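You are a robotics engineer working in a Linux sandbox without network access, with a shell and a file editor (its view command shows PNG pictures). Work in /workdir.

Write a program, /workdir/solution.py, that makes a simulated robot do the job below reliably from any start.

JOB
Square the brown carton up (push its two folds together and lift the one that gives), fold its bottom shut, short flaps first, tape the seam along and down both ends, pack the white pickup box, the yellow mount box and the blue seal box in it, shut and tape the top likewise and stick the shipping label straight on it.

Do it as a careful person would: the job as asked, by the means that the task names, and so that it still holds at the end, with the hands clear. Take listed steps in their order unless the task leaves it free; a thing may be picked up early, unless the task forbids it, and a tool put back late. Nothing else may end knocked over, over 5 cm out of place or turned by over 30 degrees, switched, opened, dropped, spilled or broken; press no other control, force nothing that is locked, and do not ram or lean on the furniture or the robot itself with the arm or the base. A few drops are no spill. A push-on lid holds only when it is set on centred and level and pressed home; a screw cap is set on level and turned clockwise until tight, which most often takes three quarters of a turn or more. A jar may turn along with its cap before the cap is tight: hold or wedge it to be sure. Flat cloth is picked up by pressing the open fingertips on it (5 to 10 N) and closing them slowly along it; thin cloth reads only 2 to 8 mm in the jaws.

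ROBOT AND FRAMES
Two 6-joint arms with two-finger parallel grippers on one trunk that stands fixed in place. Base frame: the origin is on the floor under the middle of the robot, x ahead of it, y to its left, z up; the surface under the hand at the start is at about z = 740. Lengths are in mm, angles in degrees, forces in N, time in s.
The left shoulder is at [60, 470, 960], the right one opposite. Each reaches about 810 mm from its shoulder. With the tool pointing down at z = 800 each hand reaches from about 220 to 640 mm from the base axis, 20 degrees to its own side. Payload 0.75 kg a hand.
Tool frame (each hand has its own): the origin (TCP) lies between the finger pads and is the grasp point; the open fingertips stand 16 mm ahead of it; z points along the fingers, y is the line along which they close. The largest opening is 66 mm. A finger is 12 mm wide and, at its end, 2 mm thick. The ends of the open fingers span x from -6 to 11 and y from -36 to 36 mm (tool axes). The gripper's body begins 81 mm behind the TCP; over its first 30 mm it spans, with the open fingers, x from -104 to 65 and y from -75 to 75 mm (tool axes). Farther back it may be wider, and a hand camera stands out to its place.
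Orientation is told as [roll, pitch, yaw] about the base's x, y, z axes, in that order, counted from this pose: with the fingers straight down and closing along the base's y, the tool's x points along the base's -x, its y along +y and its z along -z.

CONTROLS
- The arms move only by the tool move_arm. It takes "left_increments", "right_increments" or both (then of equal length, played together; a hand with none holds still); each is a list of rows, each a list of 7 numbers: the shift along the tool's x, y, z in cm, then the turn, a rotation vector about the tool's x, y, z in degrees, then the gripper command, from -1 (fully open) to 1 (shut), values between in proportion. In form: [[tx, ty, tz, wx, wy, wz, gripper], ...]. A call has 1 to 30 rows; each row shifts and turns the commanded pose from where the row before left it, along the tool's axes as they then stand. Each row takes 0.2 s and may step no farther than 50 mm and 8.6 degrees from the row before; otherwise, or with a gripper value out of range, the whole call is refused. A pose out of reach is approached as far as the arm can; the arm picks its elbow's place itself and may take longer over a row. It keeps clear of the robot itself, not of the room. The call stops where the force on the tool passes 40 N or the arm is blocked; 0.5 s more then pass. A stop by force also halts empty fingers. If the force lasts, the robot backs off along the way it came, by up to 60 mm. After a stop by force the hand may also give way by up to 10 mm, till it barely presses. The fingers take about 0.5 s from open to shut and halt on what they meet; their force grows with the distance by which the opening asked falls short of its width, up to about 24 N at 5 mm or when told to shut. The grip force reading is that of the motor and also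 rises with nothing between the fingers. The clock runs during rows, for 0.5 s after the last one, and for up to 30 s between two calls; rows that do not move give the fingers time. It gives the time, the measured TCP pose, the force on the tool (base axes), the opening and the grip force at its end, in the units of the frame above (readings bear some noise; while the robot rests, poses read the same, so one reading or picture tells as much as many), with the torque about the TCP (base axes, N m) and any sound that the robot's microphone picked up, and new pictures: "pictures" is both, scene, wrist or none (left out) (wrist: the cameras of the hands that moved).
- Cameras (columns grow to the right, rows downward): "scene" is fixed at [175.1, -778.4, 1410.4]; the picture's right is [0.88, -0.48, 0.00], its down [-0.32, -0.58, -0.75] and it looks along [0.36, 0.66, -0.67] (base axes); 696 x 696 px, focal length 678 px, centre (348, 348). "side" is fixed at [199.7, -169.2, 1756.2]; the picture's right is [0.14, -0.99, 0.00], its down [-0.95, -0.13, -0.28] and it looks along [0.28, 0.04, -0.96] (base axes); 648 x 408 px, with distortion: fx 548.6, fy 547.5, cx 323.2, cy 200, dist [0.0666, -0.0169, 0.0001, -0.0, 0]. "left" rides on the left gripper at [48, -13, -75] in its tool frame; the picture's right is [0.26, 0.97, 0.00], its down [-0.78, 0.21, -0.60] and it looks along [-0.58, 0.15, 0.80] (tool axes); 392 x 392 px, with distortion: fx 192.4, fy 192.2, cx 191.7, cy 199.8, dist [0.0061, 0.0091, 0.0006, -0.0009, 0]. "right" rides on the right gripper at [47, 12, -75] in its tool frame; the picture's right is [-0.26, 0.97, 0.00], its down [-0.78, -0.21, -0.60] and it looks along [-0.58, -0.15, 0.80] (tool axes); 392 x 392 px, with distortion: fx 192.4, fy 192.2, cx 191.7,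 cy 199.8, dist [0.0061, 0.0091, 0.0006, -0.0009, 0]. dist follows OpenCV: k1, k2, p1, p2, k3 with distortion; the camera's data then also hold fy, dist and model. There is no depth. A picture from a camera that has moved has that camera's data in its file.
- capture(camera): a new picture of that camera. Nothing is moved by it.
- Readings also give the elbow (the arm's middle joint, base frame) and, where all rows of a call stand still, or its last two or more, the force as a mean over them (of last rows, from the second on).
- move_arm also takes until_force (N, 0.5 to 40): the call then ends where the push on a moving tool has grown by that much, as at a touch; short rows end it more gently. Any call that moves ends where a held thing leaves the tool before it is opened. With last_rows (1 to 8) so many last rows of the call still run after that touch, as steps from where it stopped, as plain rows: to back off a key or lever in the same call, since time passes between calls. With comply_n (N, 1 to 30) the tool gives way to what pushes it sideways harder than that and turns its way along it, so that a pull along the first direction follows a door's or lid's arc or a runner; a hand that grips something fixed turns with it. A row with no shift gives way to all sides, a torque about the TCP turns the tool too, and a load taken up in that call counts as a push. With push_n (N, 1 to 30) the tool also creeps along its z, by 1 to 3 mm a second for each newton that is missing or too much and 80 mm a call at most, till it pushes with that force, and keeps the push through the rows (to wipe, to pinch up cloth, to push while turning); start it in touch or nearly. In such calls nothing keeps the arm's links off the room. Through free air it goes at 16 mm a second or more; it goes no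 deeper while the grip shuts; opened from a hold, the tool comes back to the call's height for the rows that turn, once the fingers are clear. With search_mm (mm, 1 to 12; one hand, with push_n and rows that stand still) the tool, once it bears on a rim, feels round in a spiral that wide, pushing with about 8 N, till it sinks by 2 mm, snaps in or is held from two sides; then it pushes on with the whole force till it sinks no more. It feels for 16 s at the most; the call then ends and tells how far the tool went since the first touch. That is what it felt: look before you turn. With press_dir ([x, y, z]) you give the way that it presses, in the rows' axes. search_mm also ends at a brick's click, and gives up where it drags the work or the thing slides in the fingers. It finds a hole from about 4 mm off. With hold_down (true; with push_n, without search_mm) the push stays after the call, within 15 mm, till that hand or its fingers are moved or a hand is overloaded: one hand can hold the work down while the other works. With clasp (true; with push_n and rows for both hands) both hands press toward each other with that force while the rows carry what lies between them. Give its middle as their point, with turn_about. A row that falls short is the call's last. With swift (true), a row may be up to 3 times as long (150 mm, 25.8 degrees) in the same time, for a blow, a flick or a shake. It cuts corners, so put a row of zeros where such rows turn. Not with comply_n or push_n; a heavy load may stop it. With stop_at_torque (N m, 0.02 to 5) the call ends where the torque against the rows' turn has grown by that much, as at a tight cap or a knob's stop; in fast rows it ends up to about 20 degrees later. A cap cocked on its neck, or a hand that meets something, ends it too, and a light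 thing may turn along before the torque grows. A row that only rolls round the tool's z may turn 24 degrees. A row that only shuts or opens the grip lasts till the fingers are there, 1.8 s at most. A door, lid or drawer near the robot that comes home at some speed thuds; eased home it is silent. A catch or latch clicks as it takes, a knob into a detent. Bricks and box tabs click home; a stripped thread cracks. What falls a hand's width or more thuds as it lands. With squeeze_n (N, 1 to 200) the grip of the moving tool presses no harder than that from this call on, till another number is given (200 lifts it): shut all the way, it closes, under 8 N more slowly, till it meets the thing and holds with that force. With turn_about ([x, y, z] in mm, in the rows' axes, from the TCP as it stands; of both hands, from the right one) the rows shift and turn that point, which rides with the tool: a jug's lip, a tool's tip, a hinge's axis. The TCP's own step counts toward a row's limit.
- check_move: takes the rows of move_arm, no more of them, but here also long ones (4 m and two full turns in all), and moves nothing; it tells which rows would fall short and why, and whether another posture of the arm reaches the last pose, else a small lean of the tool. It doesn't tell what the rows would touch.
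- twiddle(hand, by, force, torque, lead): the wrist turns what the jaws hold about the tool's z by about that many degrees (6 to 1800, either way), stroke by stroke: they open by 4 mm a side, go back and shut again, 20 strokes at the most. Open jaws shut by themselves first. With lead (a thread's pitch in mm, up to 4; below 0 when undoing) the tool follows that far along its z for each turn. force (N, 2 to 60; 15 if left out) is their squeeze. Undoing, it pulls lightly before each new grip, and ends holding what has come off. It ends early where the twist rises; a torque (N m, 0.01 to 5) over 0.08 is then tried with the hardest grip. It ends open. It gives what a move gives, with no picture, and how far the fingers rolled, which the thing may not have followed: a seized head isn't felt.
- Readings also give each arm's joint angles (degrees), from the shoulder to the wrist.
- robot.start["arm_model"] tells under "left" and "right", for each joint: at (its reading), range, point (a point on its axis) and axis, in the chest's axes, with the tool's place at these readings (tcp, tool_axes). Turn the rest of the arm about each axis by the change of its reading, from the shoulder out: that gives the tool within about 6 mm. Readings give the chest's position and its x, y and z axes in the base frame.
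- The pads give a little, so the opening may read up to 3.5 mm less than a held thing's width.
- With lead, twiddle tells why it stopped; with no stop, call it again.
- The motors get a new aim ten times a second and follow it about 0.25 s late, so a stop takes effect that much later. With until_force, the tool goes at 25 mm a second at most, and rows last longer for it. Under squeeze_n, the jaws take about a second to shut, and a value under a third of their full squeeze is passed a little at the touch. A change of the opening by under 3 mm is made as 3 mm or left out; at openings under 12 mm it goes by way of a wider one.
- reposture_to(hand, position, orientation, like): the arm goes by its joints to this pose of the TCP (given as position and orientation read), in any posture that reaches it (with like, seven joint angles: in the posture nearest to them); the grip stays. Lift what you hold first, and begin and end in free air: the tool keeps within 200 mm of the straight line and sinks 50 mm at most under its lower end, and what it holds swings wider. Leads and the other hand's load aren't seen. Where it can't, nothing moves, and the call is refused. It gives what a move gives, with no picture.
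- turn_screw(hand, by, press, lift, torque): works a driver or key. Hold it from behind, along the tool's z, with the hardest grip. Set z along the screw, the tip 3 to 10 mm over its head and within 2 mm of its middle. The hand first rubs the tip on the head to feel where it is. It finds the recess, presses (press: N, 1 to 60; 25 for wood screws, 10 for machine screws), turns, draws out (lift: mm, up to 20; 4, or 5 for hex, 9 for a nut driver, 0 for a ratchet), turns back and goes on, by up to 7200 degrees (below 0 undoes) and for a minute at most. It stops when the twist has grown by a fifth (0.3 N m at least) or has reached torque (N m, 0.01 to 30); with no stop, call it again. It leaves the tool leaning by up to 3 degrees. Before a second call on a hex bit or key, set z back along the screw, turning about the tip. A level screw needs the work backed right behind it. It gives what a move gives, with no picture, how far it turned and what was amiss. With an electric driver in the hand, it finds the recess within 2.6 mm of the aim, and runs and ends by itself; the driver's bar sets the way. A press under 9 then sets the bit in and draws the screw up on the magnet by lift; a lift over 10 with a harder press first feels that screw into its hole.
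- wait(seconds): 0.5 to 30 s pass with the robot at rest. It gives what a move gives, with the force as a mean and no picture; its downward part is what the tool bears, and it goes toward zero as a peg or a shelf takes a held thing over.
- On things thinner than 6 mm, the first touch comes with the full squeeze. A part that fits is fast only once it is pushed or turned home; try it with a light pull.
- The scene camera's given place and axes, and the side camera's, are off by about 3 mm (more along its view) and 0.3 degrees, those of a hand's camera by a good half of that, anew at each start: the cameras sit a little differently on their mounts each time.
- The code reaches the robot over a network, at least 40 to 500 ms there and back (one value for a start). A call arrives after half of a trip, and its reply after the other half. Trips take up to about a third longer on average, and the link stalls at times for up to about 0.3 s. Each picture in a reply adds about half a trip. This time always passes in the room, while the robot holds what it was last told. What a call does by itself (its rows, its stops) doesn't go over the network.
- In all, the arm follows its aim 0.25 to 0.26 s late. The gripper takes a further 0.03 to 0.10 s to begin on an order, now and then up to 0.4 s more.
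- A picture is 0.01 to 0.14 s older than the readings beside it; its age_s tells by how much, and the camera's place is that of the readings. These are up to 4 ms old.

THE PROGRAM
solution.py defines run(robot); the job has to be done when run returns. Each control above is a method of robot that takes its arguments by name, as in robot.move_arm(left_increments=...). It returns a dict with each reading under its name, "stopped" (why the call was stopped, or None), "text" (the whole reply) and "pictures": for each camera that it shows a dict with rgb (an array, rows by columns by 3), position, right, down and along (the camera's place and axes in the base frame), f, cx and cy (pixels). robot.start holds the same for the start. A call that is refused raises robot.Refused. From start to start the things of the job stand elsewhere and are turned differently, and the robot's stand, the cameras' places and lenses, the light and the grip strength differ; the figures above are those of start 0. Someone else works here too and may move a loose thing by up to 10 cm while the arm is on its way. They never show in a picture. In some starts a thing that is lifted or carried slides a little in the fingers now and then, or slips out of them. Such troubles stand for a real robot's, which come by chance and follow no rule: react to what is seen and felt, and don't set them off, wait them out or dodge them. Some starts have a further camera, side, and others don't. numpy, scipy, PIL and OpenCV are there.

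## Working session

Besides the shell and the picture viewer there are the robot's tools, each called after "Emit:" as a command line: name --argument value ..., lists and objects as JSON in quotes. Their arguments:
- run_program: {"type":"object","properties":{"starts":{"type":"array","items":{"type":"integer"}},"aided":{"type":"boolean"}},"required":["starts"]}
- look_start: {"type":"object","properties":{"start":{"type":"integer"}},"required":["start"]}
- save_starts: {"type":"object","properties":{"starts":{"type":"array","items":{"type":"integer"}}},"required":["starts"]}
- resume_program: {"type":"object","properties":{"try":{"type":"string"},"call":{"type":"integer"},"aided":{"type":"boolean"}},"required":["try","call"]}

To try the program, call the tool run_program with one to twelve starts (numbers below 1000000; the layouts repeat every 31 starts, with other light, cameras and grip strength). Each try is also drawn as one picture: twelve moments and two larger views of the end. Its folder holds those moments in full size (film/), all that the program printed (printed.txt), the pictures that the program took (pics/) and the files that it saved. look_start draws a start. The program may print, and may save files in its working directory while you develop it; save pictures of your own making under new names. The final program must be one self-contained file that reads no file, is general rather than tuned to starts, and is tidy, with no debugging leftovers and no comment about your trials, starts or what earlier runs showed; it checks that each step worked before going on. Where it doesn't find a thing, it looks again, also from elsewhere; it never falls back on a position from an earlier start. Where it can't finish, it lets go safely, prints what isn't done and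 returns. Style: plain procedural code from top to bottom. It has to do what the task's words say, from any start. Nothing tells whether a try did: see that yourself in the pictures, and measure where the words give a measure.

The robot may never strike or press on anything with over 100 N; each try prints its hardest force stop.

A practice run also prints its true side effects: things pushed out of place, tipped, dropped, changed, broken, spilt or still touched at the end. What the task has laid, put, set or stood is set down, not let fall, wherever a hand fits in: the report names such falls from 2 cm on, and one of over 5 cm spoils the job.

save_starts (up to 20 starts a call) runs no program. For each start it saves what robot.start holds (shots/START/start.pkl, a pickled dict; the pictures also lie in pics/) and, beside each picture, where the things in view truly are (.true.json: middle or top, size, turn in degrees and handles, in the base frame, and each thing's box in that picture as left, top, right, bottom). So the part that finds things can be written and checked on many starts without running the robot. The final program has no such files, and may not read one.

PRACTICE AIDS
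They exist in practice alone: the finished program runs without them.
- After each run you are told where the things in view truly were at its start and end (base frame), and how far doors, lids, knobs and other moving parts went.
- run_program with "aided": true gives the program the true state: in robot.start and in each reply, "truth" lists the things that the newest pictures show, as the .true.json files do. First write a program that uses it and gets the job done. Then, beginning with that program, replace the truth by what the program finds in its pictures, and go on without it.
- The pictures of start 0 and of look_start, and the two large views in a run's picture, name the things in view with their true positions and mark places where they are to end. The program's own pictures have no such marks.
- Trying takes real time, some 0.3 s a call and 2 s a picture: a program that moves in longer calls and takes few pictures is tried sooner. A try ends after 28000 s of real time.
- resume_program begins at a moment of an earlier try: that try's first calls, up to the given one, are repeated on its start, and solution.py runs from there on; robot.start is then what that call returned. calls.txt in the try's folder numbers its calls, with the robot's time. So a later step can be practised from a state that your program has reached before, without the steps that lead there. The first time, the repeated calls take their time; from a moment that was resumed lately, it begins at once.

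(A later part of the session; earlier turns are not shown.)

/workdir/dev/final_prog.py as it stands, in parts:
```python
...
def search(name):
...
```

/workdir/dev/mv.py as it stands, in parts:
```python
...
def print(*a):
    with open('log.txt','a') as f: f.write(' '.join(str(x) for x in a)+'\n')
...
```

View /workdir/runs/108_start274/film.png

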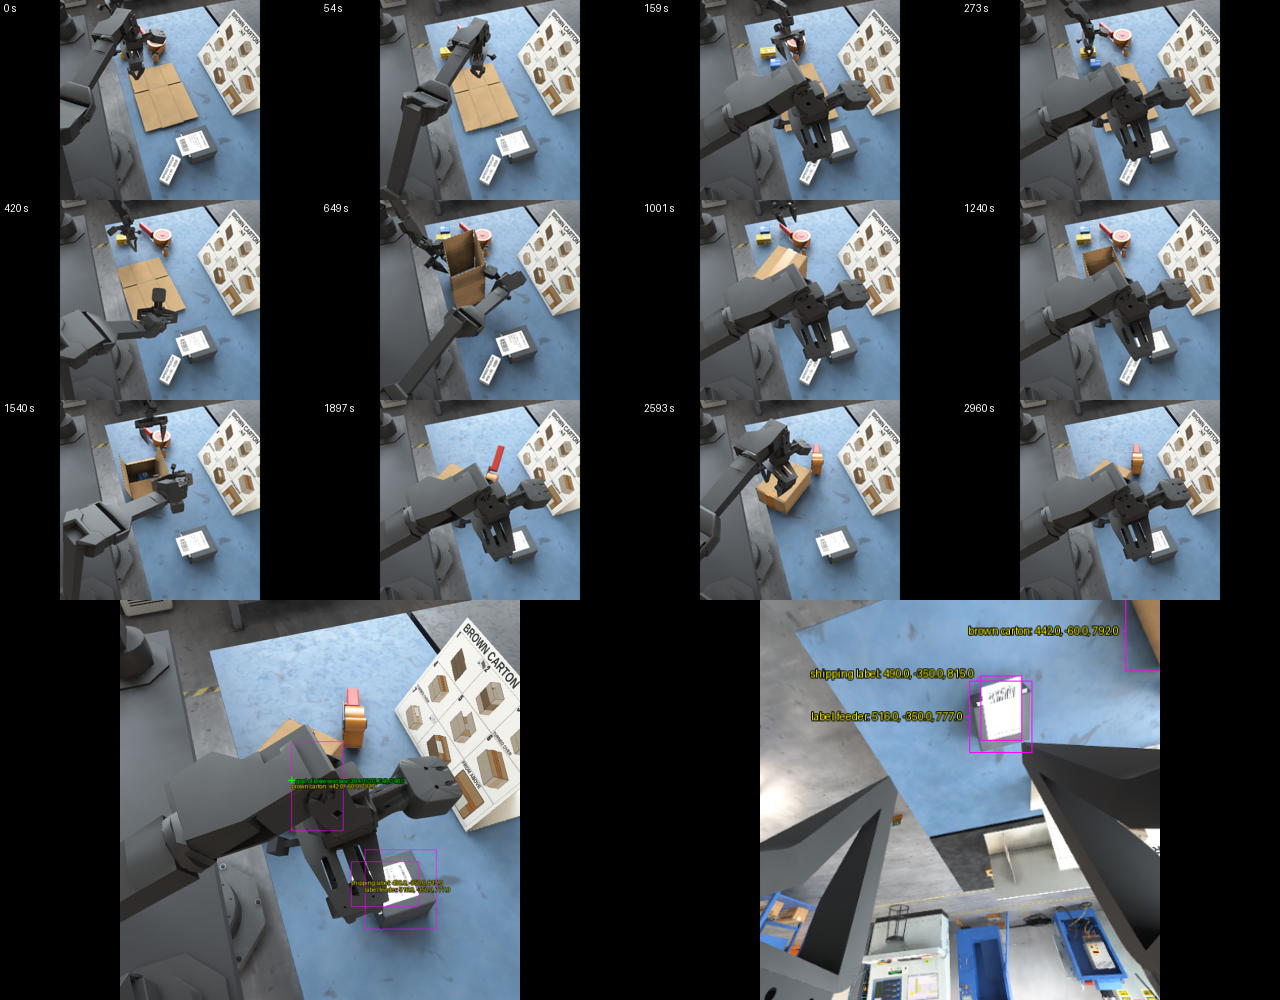

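```bash
cd /workdir/runs/108_start274; awk '$2>1740 && $2<1990' calls.txt | tr '\n' ';' | cut -c1-3500; ls pics/*.png | sed 's/pics.//' | sort -n | awk -F_ '$1>840' | head -24 | tr '\n' ' '; python3 - <<'E'
from PIL import Image
a=[Image.open(f'film/{n}.png') for n in('09_1897s','10_2593s')]
print(a[0].size)
im=Image.new('RGB',(a[0].width*2,a[0].height)); [im.paste(x,(i*a[0].width,0)) for i,x in enumerate(a)]; im.save('/tmp/a.png')
E
cat /workdir/dev/p/7_tape.py
```

```text
767 1743.4 s move_arm;768 1744.5 s reposture_to;769 1745.8 s move_arm;770 1746.9 s move_arm;771 1747.9 s move_arm;772 1748.2 s capture;773 1750.5 s move_arm;774 1752.2 s move_arm;775 1754.0 s move_arm;776 1756.3 s move_arm;777 1764.2 s move_arm;778 1767.8 s move_arm;779 1768.9 s reposture_to;780 1771.2 s move_arm;781 1774.8 s move_arm;782 1776.0 s move_arm;783 1779.2 s move_arm;784 1782.1 s move_arm;785 1784.2 s move_arm;786 1785.4 s move_arm;787 1787.3 s move_arm;788 1788.8 s move_arm;789 1790.3 s move_arm;790 1792.1 s move_arm;791 1793.5 s move_arm;792 1794.5 s move_arm;793 1795.9 s move_arm;794 1797.0 s move_arm;795 1798.4 s move_arm;796 1799.7 s move_arm;797 1801.2 s move_arm;798 1806.4 s move_arm;799 1807.5 s reposture_to;800 1812.2 s move_arm;801 1813.3 s reposture_to;802 1817.9 s move_arm;803 1819.0 s reposture_to;804 1819.3 s capture;805 1824.1 s move_arm;806 1825.2 s reposture_to;807 1830.2 s move_arm;808 1831.2 s reposture_to;809 1831.6 s capture;810 1836.4 s move_arm;811 1837.4 s reposture_to;812 1839.3 s move_arm;813 1846.3 s move_arm;814 1847.7 s move_arm;815 1848.7 s reposture_to;816 1855.6 s move_arm;817 1856.7 s move_arm;818 1857.8 s reposture_to;819 1859.8 s move_arm;820 1861.0 s move_arm;821 1862.1 s move_arm;822 1864.2 s move_arm;823 1867.5 s move_arm;824 1870.3 s move_arm;825 1872.0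 s move_arm;826 1879.1 s move_arm;827 1880.3 s move_arm;828 1881.3 s reposture_to;829 1881.7 s capture;830 1887.0 s move_arm;831 1888.0 s reposture_to;832 1891.0 s move_arm;833 1892.2 s reposture_to;834 1892.6 s capture;835 1897.3 s move_arm;836 1898.4 s reposture_to;837 1918.6 s move_arm;838 1925.6 s move_arm;839 1927.0 s move_arm;840 1928.1 s reposture_to;841 1933.4 s move_arm;842 1934.5 s reposture_to;843 1936.6 s move_arm;844 1937.6 s move_arm;845 1940.0 s move_arm;846 1943.6 s move_arm;847 1946.3 s move_arm;848 1947.9 s move_arm;849 1949.4 s move_arm;850 1952.3 s move_arm;851 1953.3 s reposture_to;852 1953.7 s capture;853 1958.4 s move_arm;854 1959.5 s reposture_to;855 1964.3 s move_arm;856 1965.4 s reposture_to;857 1965.8 s capture;858 1973.0 s move_arm;859 1974.2 s move_arm;860 1975.2 s reposture_to;861 1978.8 s move_arm;862 1979.8 s reposture_to;863 1980.2 s capture;864 1983.5 s move_arm;865 1984.6 s reposture_to;866 1984.9 s capture;867 1988.8 s move_arm;868 1989.9 s reposture_to;
867_left.png 872_right.png 892_right.png 897_left.png 916_left.png 921_right.png 927_left.png 930_left.png 935_right.png 939_right.png 956_left.png 961_right.png 974_left.png 977_left.png 980_left.png 985_left.png 991_right.png 994_right.png 997_right.png 1001_right.png 1004_right.png 1009_left.png 1012_left.png 1015_left.png (640, 400)


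# ---------------------------------------------------------------- taping

END = LONG / 2 + CARD  # from the carton's middle to the outside of an end wall


def gun_at(seam, point, lean):
    """The gun with its roller at this point of the seam's frame, and its handle leading by `lean`."""
    orientation = np.column_stack([-Z, -X, Y]) @ rz(lean)
    return seam @ pose(point - orientation @ ROLLER, orientation)


def run_tape():
    """Rolls the gun up the near end, along the seam and down the far end, and cuts the tape off there.

    A push across the gun twists its handle between the pads, which shows as a wider opening of the fingers.
    So the gun stays nearly upright along the seam, and leans only for the far end.
    """
    seam, arm, lag, sounds, openings = seam_frame(), arms[LEFT], np.zeros(3), [], []
    on_wall, on_top, holding = (0, 1, 1), (1, 1, 0), tool_now(RIGHT)

    def aim(point, lean, force=(0, 0, 0)):
        tool = gun_at(seam, point + lag, lean) @ inverse(arm.hold)
        return pushing(LEFT, tool, seam[:3, :3] @ force, apply(arm.hold, ROLLER))

    def room_at(point, lean):
        joints = joints_for(LEFT, gun_at(seam, np.array(point), lean) @ inverse(arm.hold), joints_aimed(LEFT))
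        return -99 if joints is None else min(4 * margin(joints), clearance(LEFT, [joints], obstacles([CARTON])))

    def roll(point, lean=0, force=(0, 0, 0), free=(1, 1, 1), until=None, step=10):
        """Steers the roller to the point; what it falls short in the free directions is added to the next aims."""
        for _ in range(5):
            sounds.append(move({LEFT: aim(point, lean, force)}, step=step, turn=4))
            openings.append(arm.opening)
            twist = 4.4 * (arm.opening - min(openings)) * np.sign(force[0]) * (free == on_wall)
            reached = apply(inverse(seam) @ tool_now(LEFT) @ arm.hold @ turned(rz(twist), GUN_GRIP), ROLLER)
            miss = (point - reached) * free
            lag[:] = np.clip(lag + 0.7 * np.clip(miss, -15, 15), -25, 25)
            note("roller", point, reached, lag, sounds[-1])
            if until is None or until(*reached):
                break
        else:
            if norm(miss) > 10:
                raise Trouble("the roller does not follow the carton")
        return reached

    def approach():
        """The gun droops between the pads; pushing its roller against the front wall sets it to a known slant."""
        arm.hold, lag[:] = gun_hold(39), 0
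        if not near({RIGHT: holding}, 15):
            raise Trouble("the right hand has left the flaps")
        travel(LEFT, aim((10, 195, 20), 0))
        roll((10, 190, -45), until=lambda x, y, z: abs(z + 45) < 5)
        roll((10, 109, -45), until=lambda x, y, z: y < 111, step=6)
        roll((0, 125, -40))
        roll((-60, 115, 40))
        roll((-160, 0, 40), 6, step=15)
        roll((-155, 0, -35), 6, step=15)
        roll((-145, 0, -52), 6, until=lambda x, y, z: abs(y) < 3 and abs(z + 52) < 7, step=15)

    carry(GUN, LEFT, approach)
    wall, unheard = roll((-END - ROLLER_RADIUS, 0, -52), 6, 4.5 * X, on_wall)[0], {-30, -8}
    for push in (5.5, 7, 8.5):
        for z, more in ((-30, 0), (-8, 0.8)):
            roll((wall, 0, z), 6, (push + more) * X, on_wall, lambda x, y, reached: reached > z - 7)
            unheard -= {z} if "rip" in sounds[-1] else set()
        if not unheard or push > 8:
            break
        roll((wall, 0, -52), 6, 4 * X, on_wall)
    roll((wall, 0, 16), 3, 1.5 * X, on_wall, lambda x, y, z: z > 12 or x > wall + 12, step=6)
    for ahead in wall + np.array([25, 35, 45]):
        lag[0] = 0
        roll((ahead, 0, 31), until=lambda x, y, z: x > ahead - 3 and z > 26, step=6)
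        lag[2] = 0
        for _ in range(2):
            past, _, top = roll((ahead + 2, 0, 15.5), 0, X - 12 * Z, on_top)
        if past > wall + 19 and top > 8:
            break
        lag[0] = 0
        roll((wall - 8, 0, 31), step=6)
    else:
        raise Trouble("the roller does not get over the near edge")

    withdraw([RIGHT], 50 * Z)
    withdraw([RIGHT], seam[:3, :3] @ (-90, -110, 30))
    for x, lean in ((-30, 6), (30, 12), (84, 16)):
        if roll((x, 0, top), lean, 2 * X - 12 * Z, (0.5, 0.5, 0))[2] < top - 15:
            raise Trouble("the roller has left the top")
    move({RIGHT: fork_at(seam, (-65, -10, 50), 20, 40)})
    go({RIGHT: fork_at(seam, (-65, -10, 20), 20, 40)})
    move({RIGHT: pushing(RIGHT, fork_at(seam, (-65, -10, CARD), 20, 40), -18 * Z)}, step=8)

    wall = END + ROLLER_RADIUS
    level = max(range(70, 88, 2), key=lambda lean: lean + 9 * min(room_at((wall, 0, -52), lean) - 12, 0))
    roll((92, 0, top), 30, -5 * Z, (0.5, 1, 0))
    roll((96, 0, top), 62, -4 * Z, (0.5, 1, 0))
    roll((wall - 8, 0, top), level - 8, X - 5 * Z, on_top, lambda x, y, z: x > wall - 12)
    for out in (3, 8, 12, 16):
        if roll((wall + out, 0, max(-12, 12 - 3 * out)), level, -Z, on_top, step=6)[2] < -3:
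            break
    lag[0], since = 0, len(sounds)
    wall = roll((wall, 0, -12), level, -5 * X, on_wall, step=6)[0]
    for push in (6, 8):
        roll((wall, 0, -30), level, -push * X, on_wall)
        roll((wall, 0, -52), level, -(push + 1) * X, on_wall, lambda x, y, z: z < -48)
        if "rip" in "".join(sounds[since + 1:]) or push > 7:
            break
        roll((wall, 0, -8), level, -push * X, on_wall, lambda x, y, z: z > -14)
    roll((wall + 12, 0, -50), 65, -X, on_wall)
    roll((wall + 40, 0, -45), 40, free=on_wall)
    roll((wall + 60, 0, top + 30), 35, step=20)
    withdraw([RIGHT], 70 * Z)
    arm.hold = gun_hold()


def seam_shows(view, end):
    """Whether the view shows the dark line of a bare seam just before this end."""
    across = apply(seam_frame(), [[(end * x, y, CARD) for x in (98, 102)] for y in range(-12, 13)])
    pixels = project(view, camera_of(view), across)[0]
    shade = sample(view.red, pixels)
    line = np.minimum(shade[:-8], shade[8:]) - shade[4:-4]
    note("line", end, line.max())
    return line.max() > 0.15 and not sample(view.hidden, pixels, 0, 1).any()


def tape_is_whole():
    """Looks at the seam from both ends and from above; on both sides of it, tape differs in colour from the card."""
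    turn_to(ACROSS)
    seam = seam_frame()
    path = [((x, 0, CARD), Z) for x in range(-100, 101, 10)]
    path += [((end * END, 0, -z), end * X) for end in (-1, 1) for z in (12, 20, 28, 36)]
    points, normals = (np.array(part, float) for part in zip(*path))
    contrast, bare = np.full((2, len(points)), np.nan), False
    for side in SIDES:
        end = -SIGN[side]
        for x, tilt in ((END, 50), (END / 3, 15)):
            view = look_at(side, apply(seam, end * x * X), tilt, bearing(-end * seam[:3, 0]), 170, 0)
            camera = camera_of(view)
            spots = points + np.multiply.outer([(-9, 9), (-44, 44)], Y)[:, :, None]
            pixels, sight = project(view, camera, apply(seam, spots))[0], apply(inverse(seam), camera[:3, 3]) - points
            seen = (sight * normals).sum(1) > 0.25 * np.linalg.norm(sight, axis=1)
            tape, card = np.stack([sample(colour, pixels) for colour in (view.red, view.green, view.blue)], -1)
            seen = seen & ~sample(view.hidden, pixels, 0, 1).any(0)
            contrast = np.fmax(contrast, np.where(seen, np.linalg.norm(tape - card, axis=2), np.nan))
            bare |= seam_shows(view, end)
        rest(side)
    note("tape", " ".join(f"{100 * value:.0f}" for value in np.fmin(*contrast)))
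    return not bare and (contrast < 0.1).any(0).sum() < 2


def shut_and_tape():
    for _ in range(3):
        if not is_shut(OPEN_END):
            if things[CARTON].flaps.get(BACK, 0) < 26:
                fold_short_flaps()
                start_back_flap()
            shut_long_flaps()
        elif tape_is_whole():
            return
        else:
            hold_shut_carton()
        run_tape()
        bend(dict.fromkeys(SHORT_FLAPS, 90.0))
        stand = arms[LEFT].origin
        carry(GUN, LEFT, lambda: put(LEFT, stand))
        measure_carton(in_doubt=True)
    if not is_shut(OPEN_END):
        raise Trouble("no tape holds the flaps")
    if not tape_is_whole():
        world.flaws.append(f"the tape on the {'top' if world.packed else 'bottom'} seems to have a gap")
```

View /tmp/a.png

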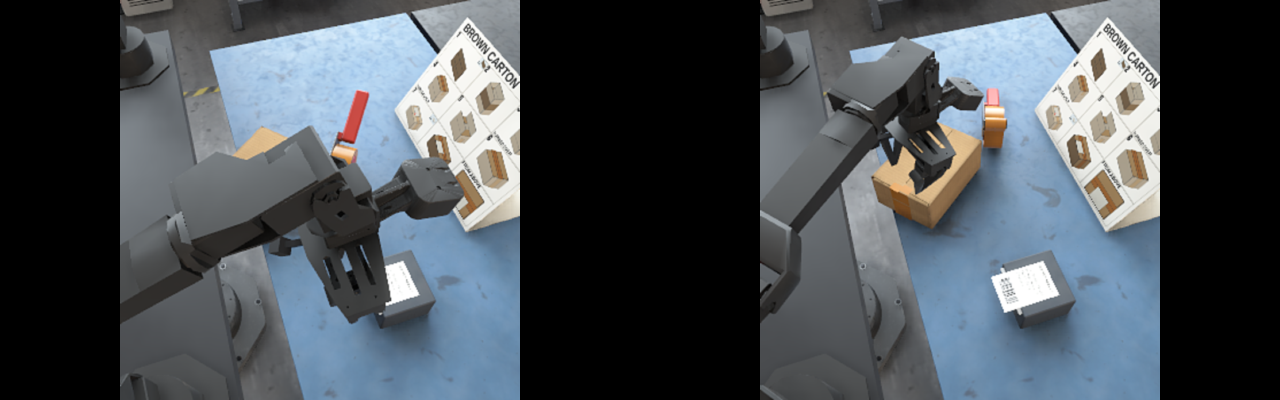

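```bash
cd /workdir/runs/108_start274; awk '$2>1540 && $2<1745' calls.txt | sed 's/ s move_arm//; s/ s reposture_to/ R/; s/ s capture/ CAP/' | tr '\n' ';' | cut -c1-3500; echo; ls pics/*.png | sed 's/pics.//' | sort -n | awk -F_ '$1>660 && $1<900' | tr '\n' ' '; python3 - <<'E'
from PIL import Image, ImageDraw
import glob,re
fs=sorted(glob.glob('pics/*.png'),key=lambda f:int(re.search(r'\d+',f)[0]))
fs=[f for f in fs if 720<int(re.search(r'\d+',f)[0])<900][:12]
im=Image.new('RGB',(392*4,392*3))
for i,f in enumerate(fs):
    x=Image.open(f).convert('RGB'); ImageDraw.Draw(x).text((5,5),f,fill='yellow'); im.paste(x,(i%4*392,i//4*392))
im.save('/tmp/a.png')
E
```

```text
688 1540.8 R;689 1543.1;690 1544.2;691 1546.4;692 1552.9;693 1554.5;694 1555.5;695 1557.1;696 1559.2;697 1560.2;698 1561.8;699 1563.3;700 1564.4;701 1567.1;702 1574.1;703 1575.3;704 1576.4 R;705 1576.7 CAP;706 1581.5;707 1582.5 R;708 1589.6;709 1590.7 R;710 1591.0 CAP;711 1595.8;712 1596.8 R;713 1598.6;714 1605.9;715 1607.2;716 1608.2 R;717 1615.2;718 1618.4;719 1619.5 R;720 1621.6;721 1622.6;722 1623.7;723 1626.2;724 1629.4;725 1631.9;726 1633.6;727 1640.4;728 1641.4 R;729 1641.7 CAP;730 1647.0;731 1648.1 R;732 1655.2;733 1656.9;734 1658.0 R;735 1658.3 CAP;736 1663.6;737 1664.7 R;738 1666.4;739 1671.4;740 1672.4 R;741 1673.5;742 1674.5;743 1676.0;744 1680.1;745 1681.8;746 1686.5;747 1687.5 R;748 1688.8;749 1689.9;750 1693.7;751 1695.3;752 1696.7;753 1698.3;754 1705.4;755 1708.5;756 1709.5 R;757 1711.0;758 1715.2;759 1717.6;760 1722.2;761 1724.9;762 1726.7;763 1733.8;764 1736.8;765 1737.8 R;766 1738.2 CAP;767 1743.4;768 1744.5 R;

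662_left.png 666_left.png 689_left.png 693_left.png 712_left.png 719_right.png 733_right.png 739_left.png 765_right.png 770_left.png 790_left.png 796_right.png 828_left.png 834_left.png 867_left.png 872_right.png 892_right.png 897_left.png 
```

View /tmp/a.png

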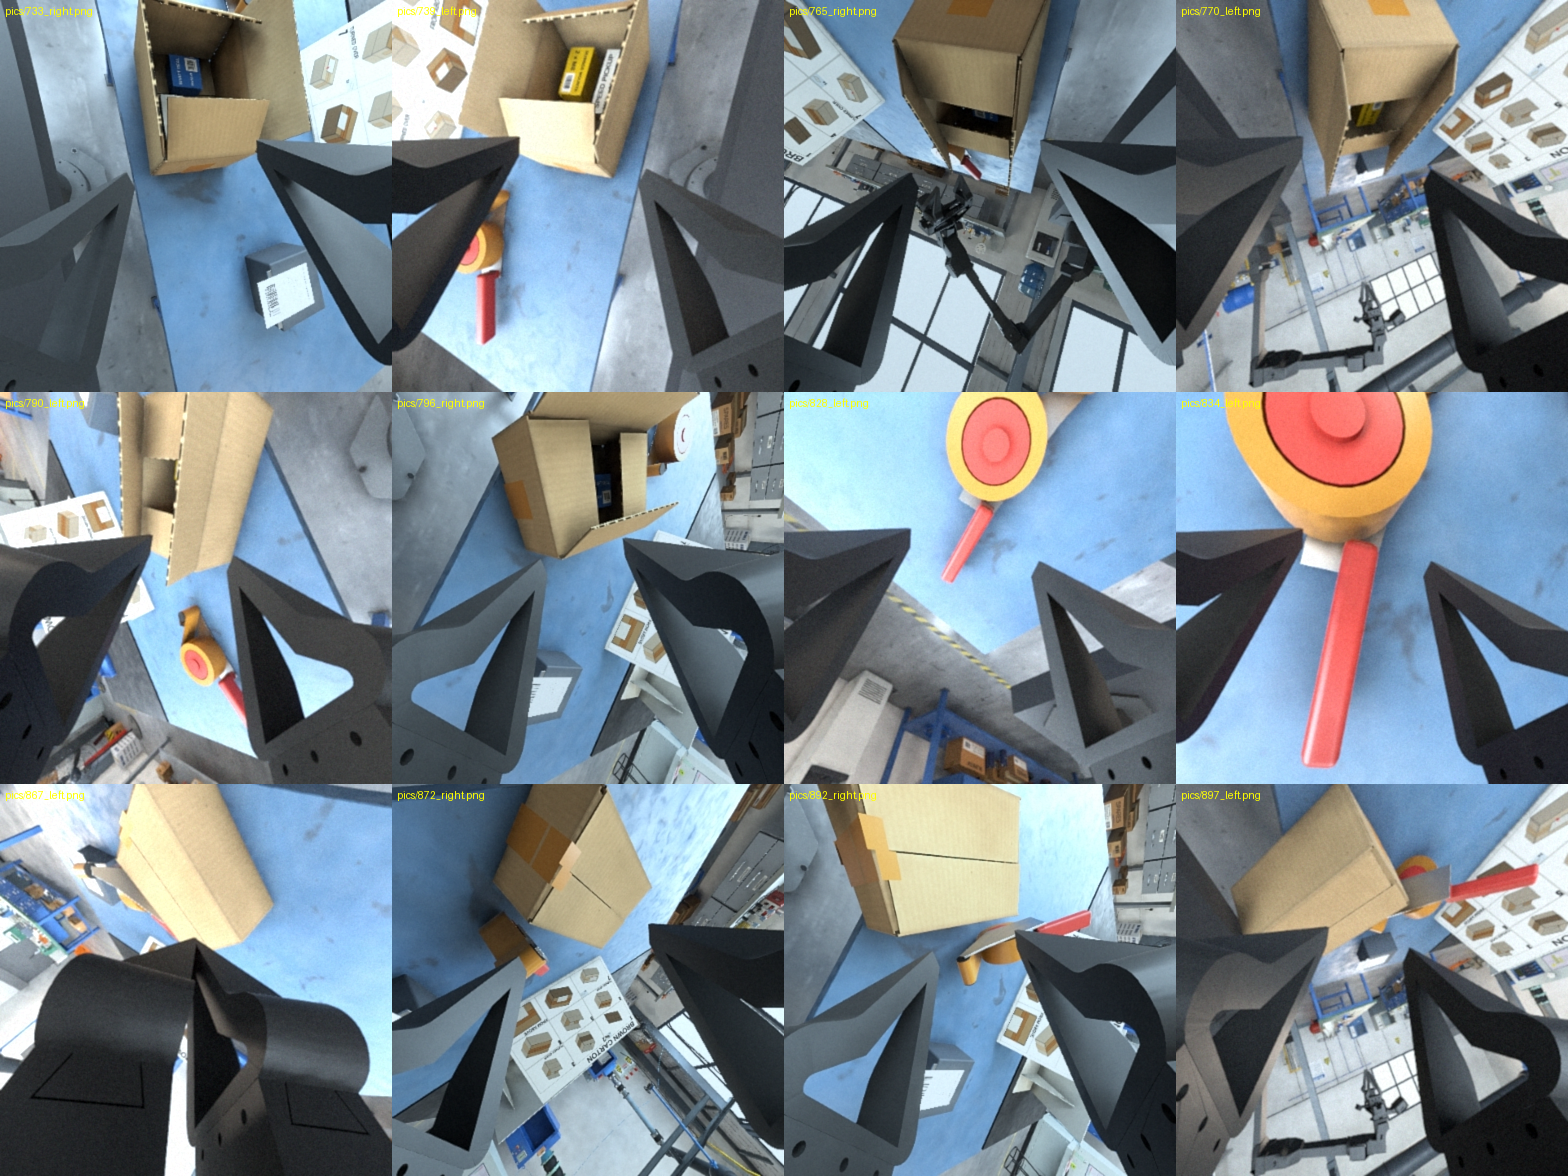

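```bash
cd /workdir/dev; cat corners.py chk.py
```

```text
# corners.py RUN : zoom on the four taped corners of each try (last bottom check, last top check)
import sys,glob,cv2,json,numpy as np,os
rows=[]
for d in sorted(glob.glob(f'/workdir/runs/{sys.argv[1]}*'),key=lambda d:int(d.split('start')[1])):
    F=sorted((int(os.path.basename(f).split('_')[0]),f) for f in glob.glob(d+'/pics/*.png')); F=[x for x in F if x[0]>200 and 'scene' not in x[1]]
    J=[json.load(open(f[:-4]+'.json')) for _,f in F]; side=[f.split('_')[-1][0] for _,f in F]
    checks=[i for i in range(len(F)-3) if side[i:i+4]==list('llrr') and F[i+3][0]-F[i][0]<26 and J[i]['position'][1]-J[i+2]['position'][1]>380 and abs(J[i+1]['position'][1]-J[i+3]['position'][1])<400 and J[i+1]['position'][2]>J[i]['position'][2]-40 and abs(J[i]['position'][2]-J[i+2]['position'][2])<90]
    bottom=[i for i in checks if F[i][0]<F[checks[0]][0]+300]; top=[i for i in checks if i not in bottom]; row=[]
    for c in (bottom,top):
        for k,(x,y) in ((0,(185,104)),(2,(198,104))):
            im=cv2.resize(cv2.imread(F[c[-1]+k][1])[y-48:y+48,x-48:x+48],(185,185),interpolation=cv2.INTER_CUBIC).astype(np.float32)
            im=np.clip(im*min(2.0,190/np.median(im[...,2])),0,255).astype(np.uint8)
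            cv2.putText(im,d.split('start')[1]+' '+'BT'[c is top]+'far' *(k==0)+'near'*(k==2),(3,14),0,.5,(255,0,0),1); row.append(im)
    rows.append(np.hstack(row))
rows+=[0*rows[0]]*(len(rows)%2)
cv2.imwrite('/tmp/a.png',np.vstack([np.hstack(rows[i:i+2]) for i in range(0,len(rows),2)]))
# chk.py RUN [first n] : montage of the tape checks (bottom, top) and the label of each try
import sys,glob,cv2,json,numpy as np,os
S=int(os.environ.get('S',215)); rows=[]
dirs=sorted(glob.glob(f'/workdir/runs/{sys.argv[1]}*'),key=lambda d:int(d.split('start')[1]))
if len(sys.argv)>2: dirs=dirs[int(sys.argv[2]):int(sys.argv[2])+int(sys.argv[3])]
for d in dirs:
    F=sorted((int(os.path.basename(f).split('_')[0]),f) for f in glob.glob(d+'/pics/*.png')); F=[x for x in F if x[0]>200]
    J=[json.load(open(f[:-4]+'.json')) for _,f in F]; side=[f.split('_')[-1][0] for _,f in F]
    checks=[i for i in range(len(F)-3) if side[i:i+4]==list('llrr') and F[i+3][0]-F[i][0]<26 and J[i]['position'][1]-J[i+2]['position'][1]>380 and abs(J[i+1]['position'][1]-J[i+3]['position'][1])<400 and J[i+1]['position'][2]>J[i]['position'][2]-40 and abs(J[i]['position'][2]-J[i+2]['position'][2])<90]
    bottom=[i for i in checks if F[i][0]<F[checks[0]][0]+300]; top=[i for i in checks if i not in bottom]
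    print(d.split('start')[1],'bottom',[F[i][0] for i in bottom],'top',[F[i][0] for i in top])
    pick=[]
    for c in (bottom,top): pick+=[c[-1],c[-1]+1,c[-1]+2] if c else [None]*3
    lab=[i for i in range(top[-1]+4,len(F)) if side[i]=='l' and abs(J[i]['position'][1])<170 and J[i]['position'][2]<1130 and J[i]['position'][0]<420] if top else []
    pick.append(lab[-1] if lab else None); row=[]
    for i in pick:
        im=np.zeros((S,S,3),np.uint8) if i is None else cv2.resize(cv2.imread(F[i][1])[:300,46:346],(S,S),interpolation=cv2.INTER_AREA)
        if i is not None: cv2.putText(im,d.split('start')[1]+' '+str(F[i][0]),(3,S-6),0,.5,(0,0,255),1)
        row.append(im)
    rows.append(np.hstack(row))
cv2.imwrite('/tmp/a.png',np.vstack(rows))
```

```bash
cd /workdir/dev; sed -i 's/^    bottom=\[i for i in checks if F\[i\]\[0\]<F\[checks\[0\]\]\[0\]+300\]; top=\[i for i in checks if i not in bottom\]; row=\[\]/    if "Not done" in open(d+"\/printed.txt").read(): continue\n&/' corners.py; sed -i 's/^if len(sys.argv)>2: dirs/dirs=[d for d in dirs if "Not done" not in open(d+"\/printed.txt").read()]\n&/' chk.py; python3 corners.py 108; cp /tmp/a.png /tmp/c108.png; S=200 python3 chk.py 108 0 6; cp /tmp/a.png /tmp/k1.png; S=200 python3 chk.py 108 6 6; cp /tmp/a.png /tmp/k2.png
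```

```text
275 bottom [521] top [903]
276 bottom [573] top [977]
277 bottom [556] top [944]
278 bottom [536] top [924]
279 bottom [590] top [986]
280 bottom [558] top [1045, 1199]
281 bottom [538] top [921]
282 bottom [523] top [910]
283 bottom [525] top [913]
284 bottom [541] top [941, 1095]
295 bottom [750] top [1128]
```

View /tmp/c108.png

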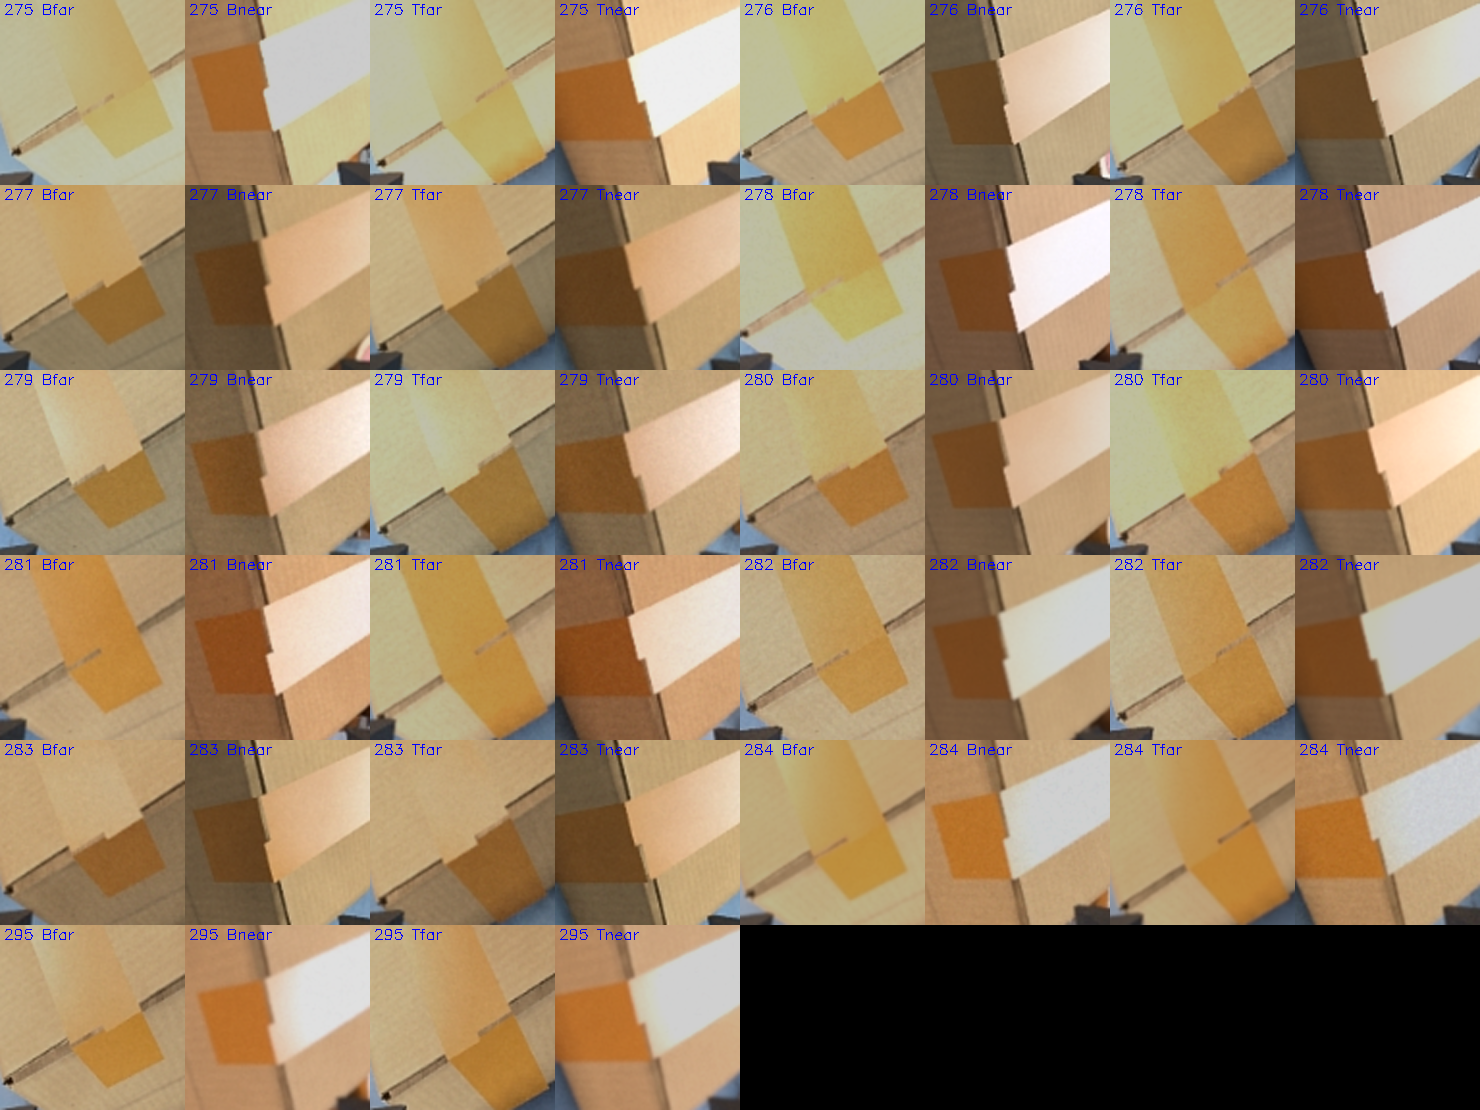

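View /tmp/k1.png

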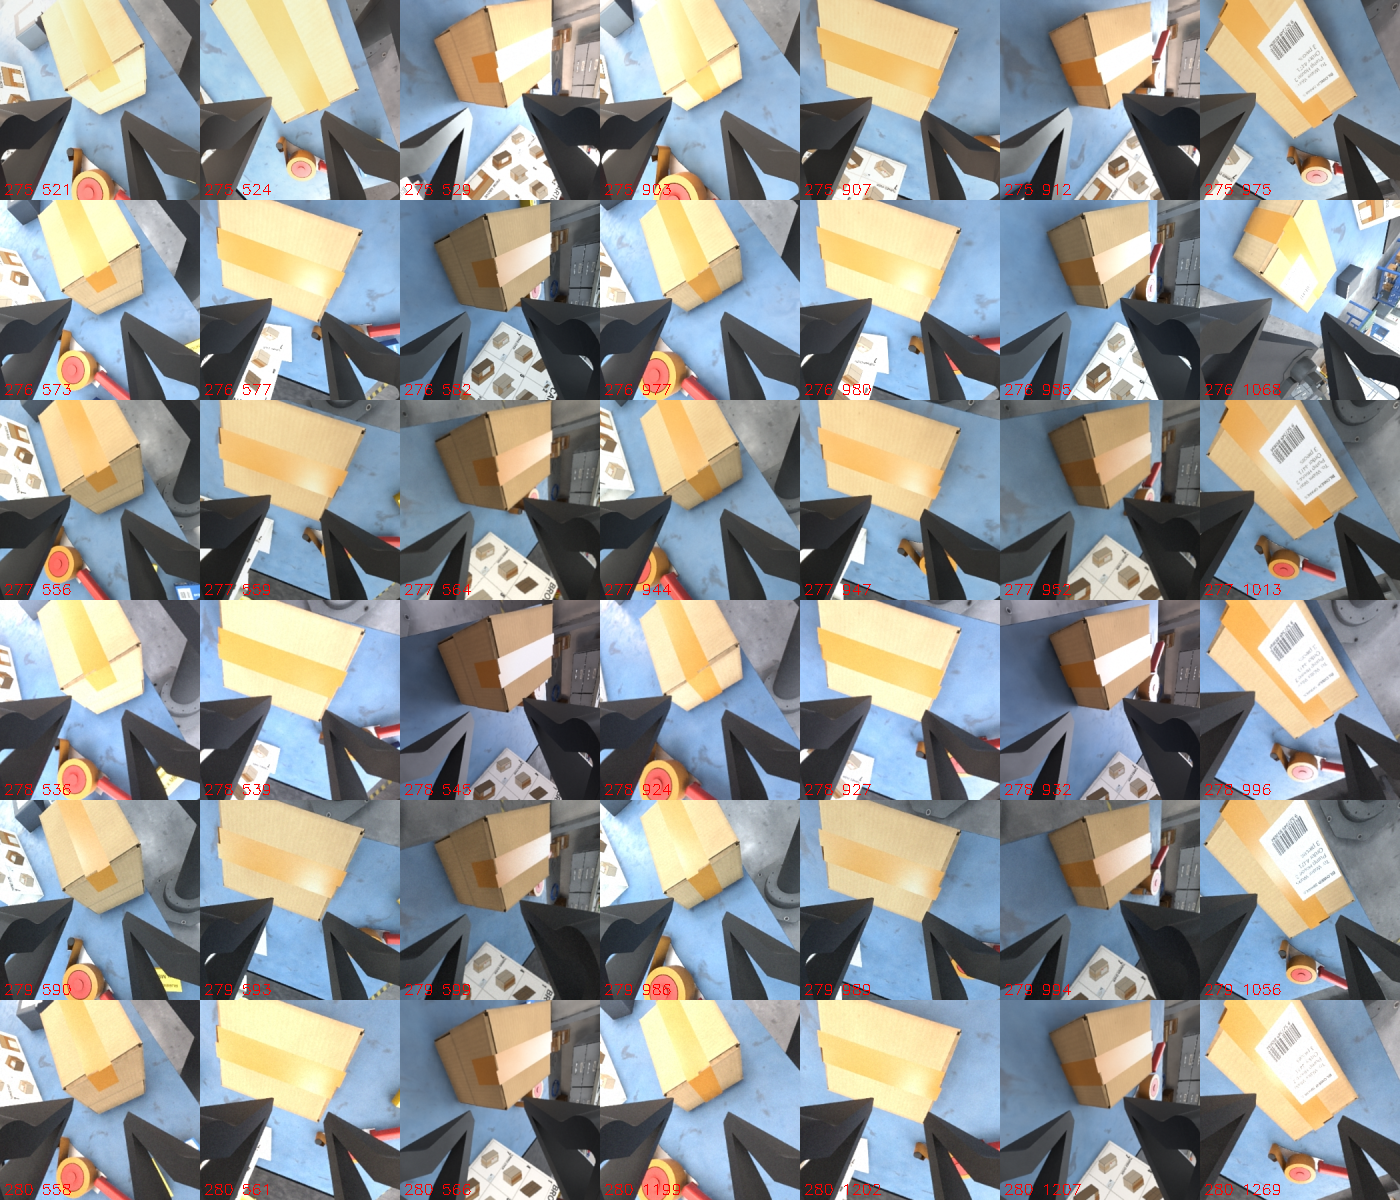

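View /tmp/k2.png

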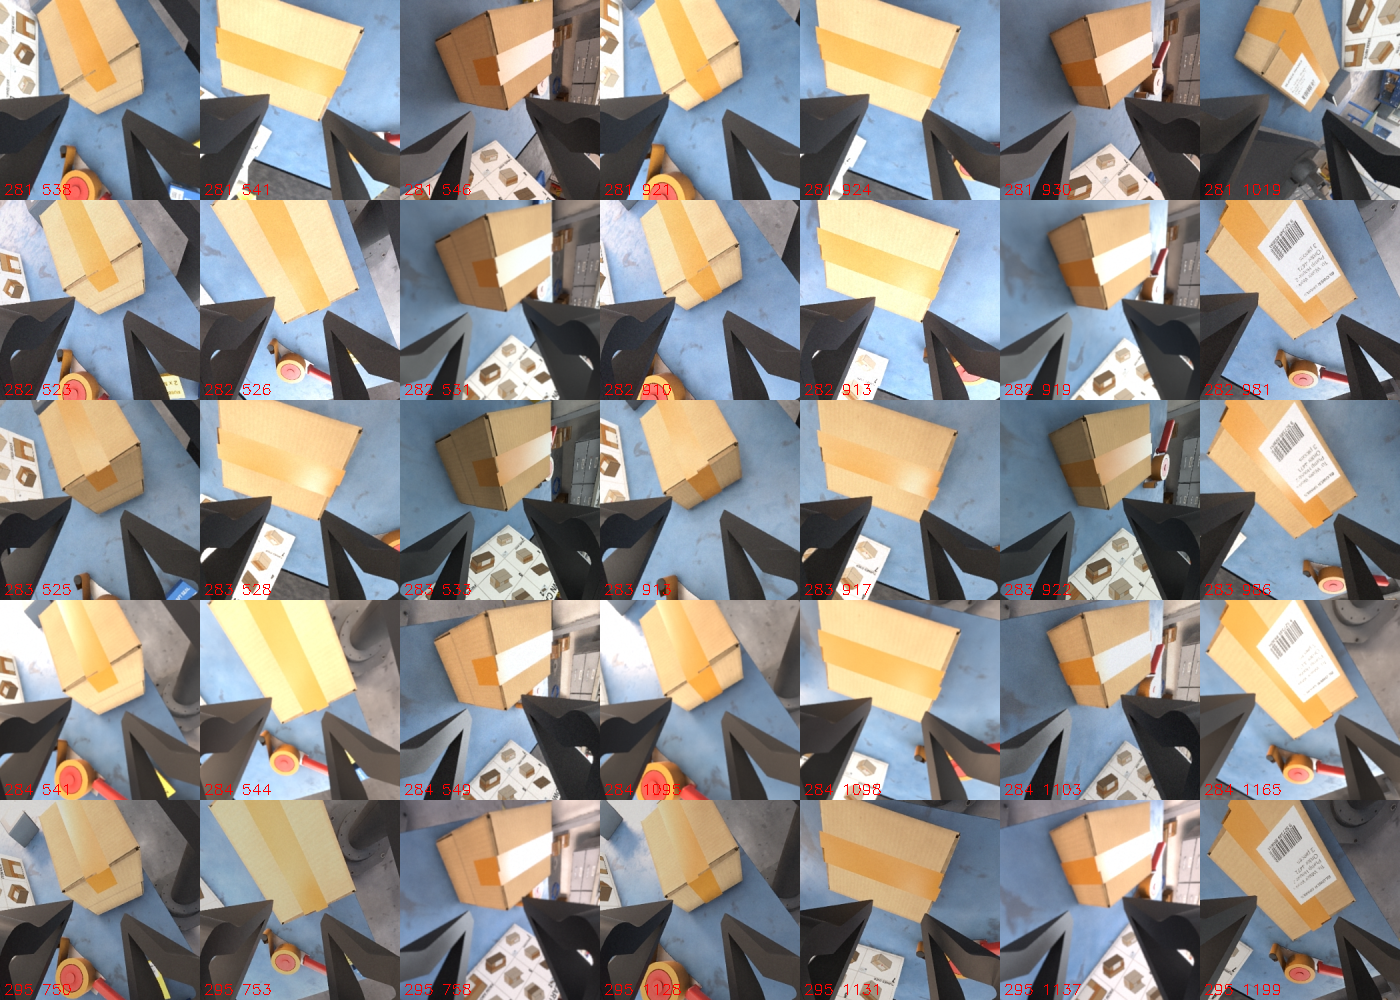

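```bash
cd /workdir/dev; python3 corners.py 103; cp /tmp/a.png /tmp/c103.png; S=130 python3 chk.py 103; cp /tmp/a.png /tmp/k1.png; cd ../runs; python3 - <<'E'
from PIL import Image, ImageDraw
import glob,re
num=lambda f:int(re.search(r'pics/(\d+)',f)[1])
def L(r,a,b): return [f for f in sorted(glob.glob(f'108_start{r}/pics/*.png'),key=num) if a<=num(f)<=b]
print([num(f) for f in L(280,850,1200)]); print([num(f) for f in L(284,840,1100)])
fs=L(280,890,1060)[:12]+L(284,870,960)[:8]
im=Image.new('RGB',(320*5,320*4))
for i,f in enumerate(fs):
    x=Image.open(f).convert('RGB').resize((320,320)); ImageDraw.Draw(x).text((5,5),f[9:],fill='red'); im.paste(x,(i%5*320,i//5*320))
im.save('/tmp/a.png')
E
```

```text
262 bottom [524] top [971]
263 bottom [496] top [895]
265 bottom [572] top [950]
266 bottom [523] top [911]
267 bottom [523] top [914]
268 bottom [480] top [882]
269 bottom [587] top [1009]
270 bottom [540] top [926]
271 bottom [500] top [891]
272 bottom [567] top [944]
273 bottom [553] top [936, 1091]
[916, 921, 945, 950, 1009, 1014, 1035, 1040, 1045, 1048, 1053, 1056, 1074, 1079, 1091, 1097, 1163, 1168, 1188, 1193, 1199]
[906, 911, 930, 935, 941, 944, 949, 952, 971, 976, 988, 993, 1059, 1064, 1084, 1089, 1095, 1098]
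```

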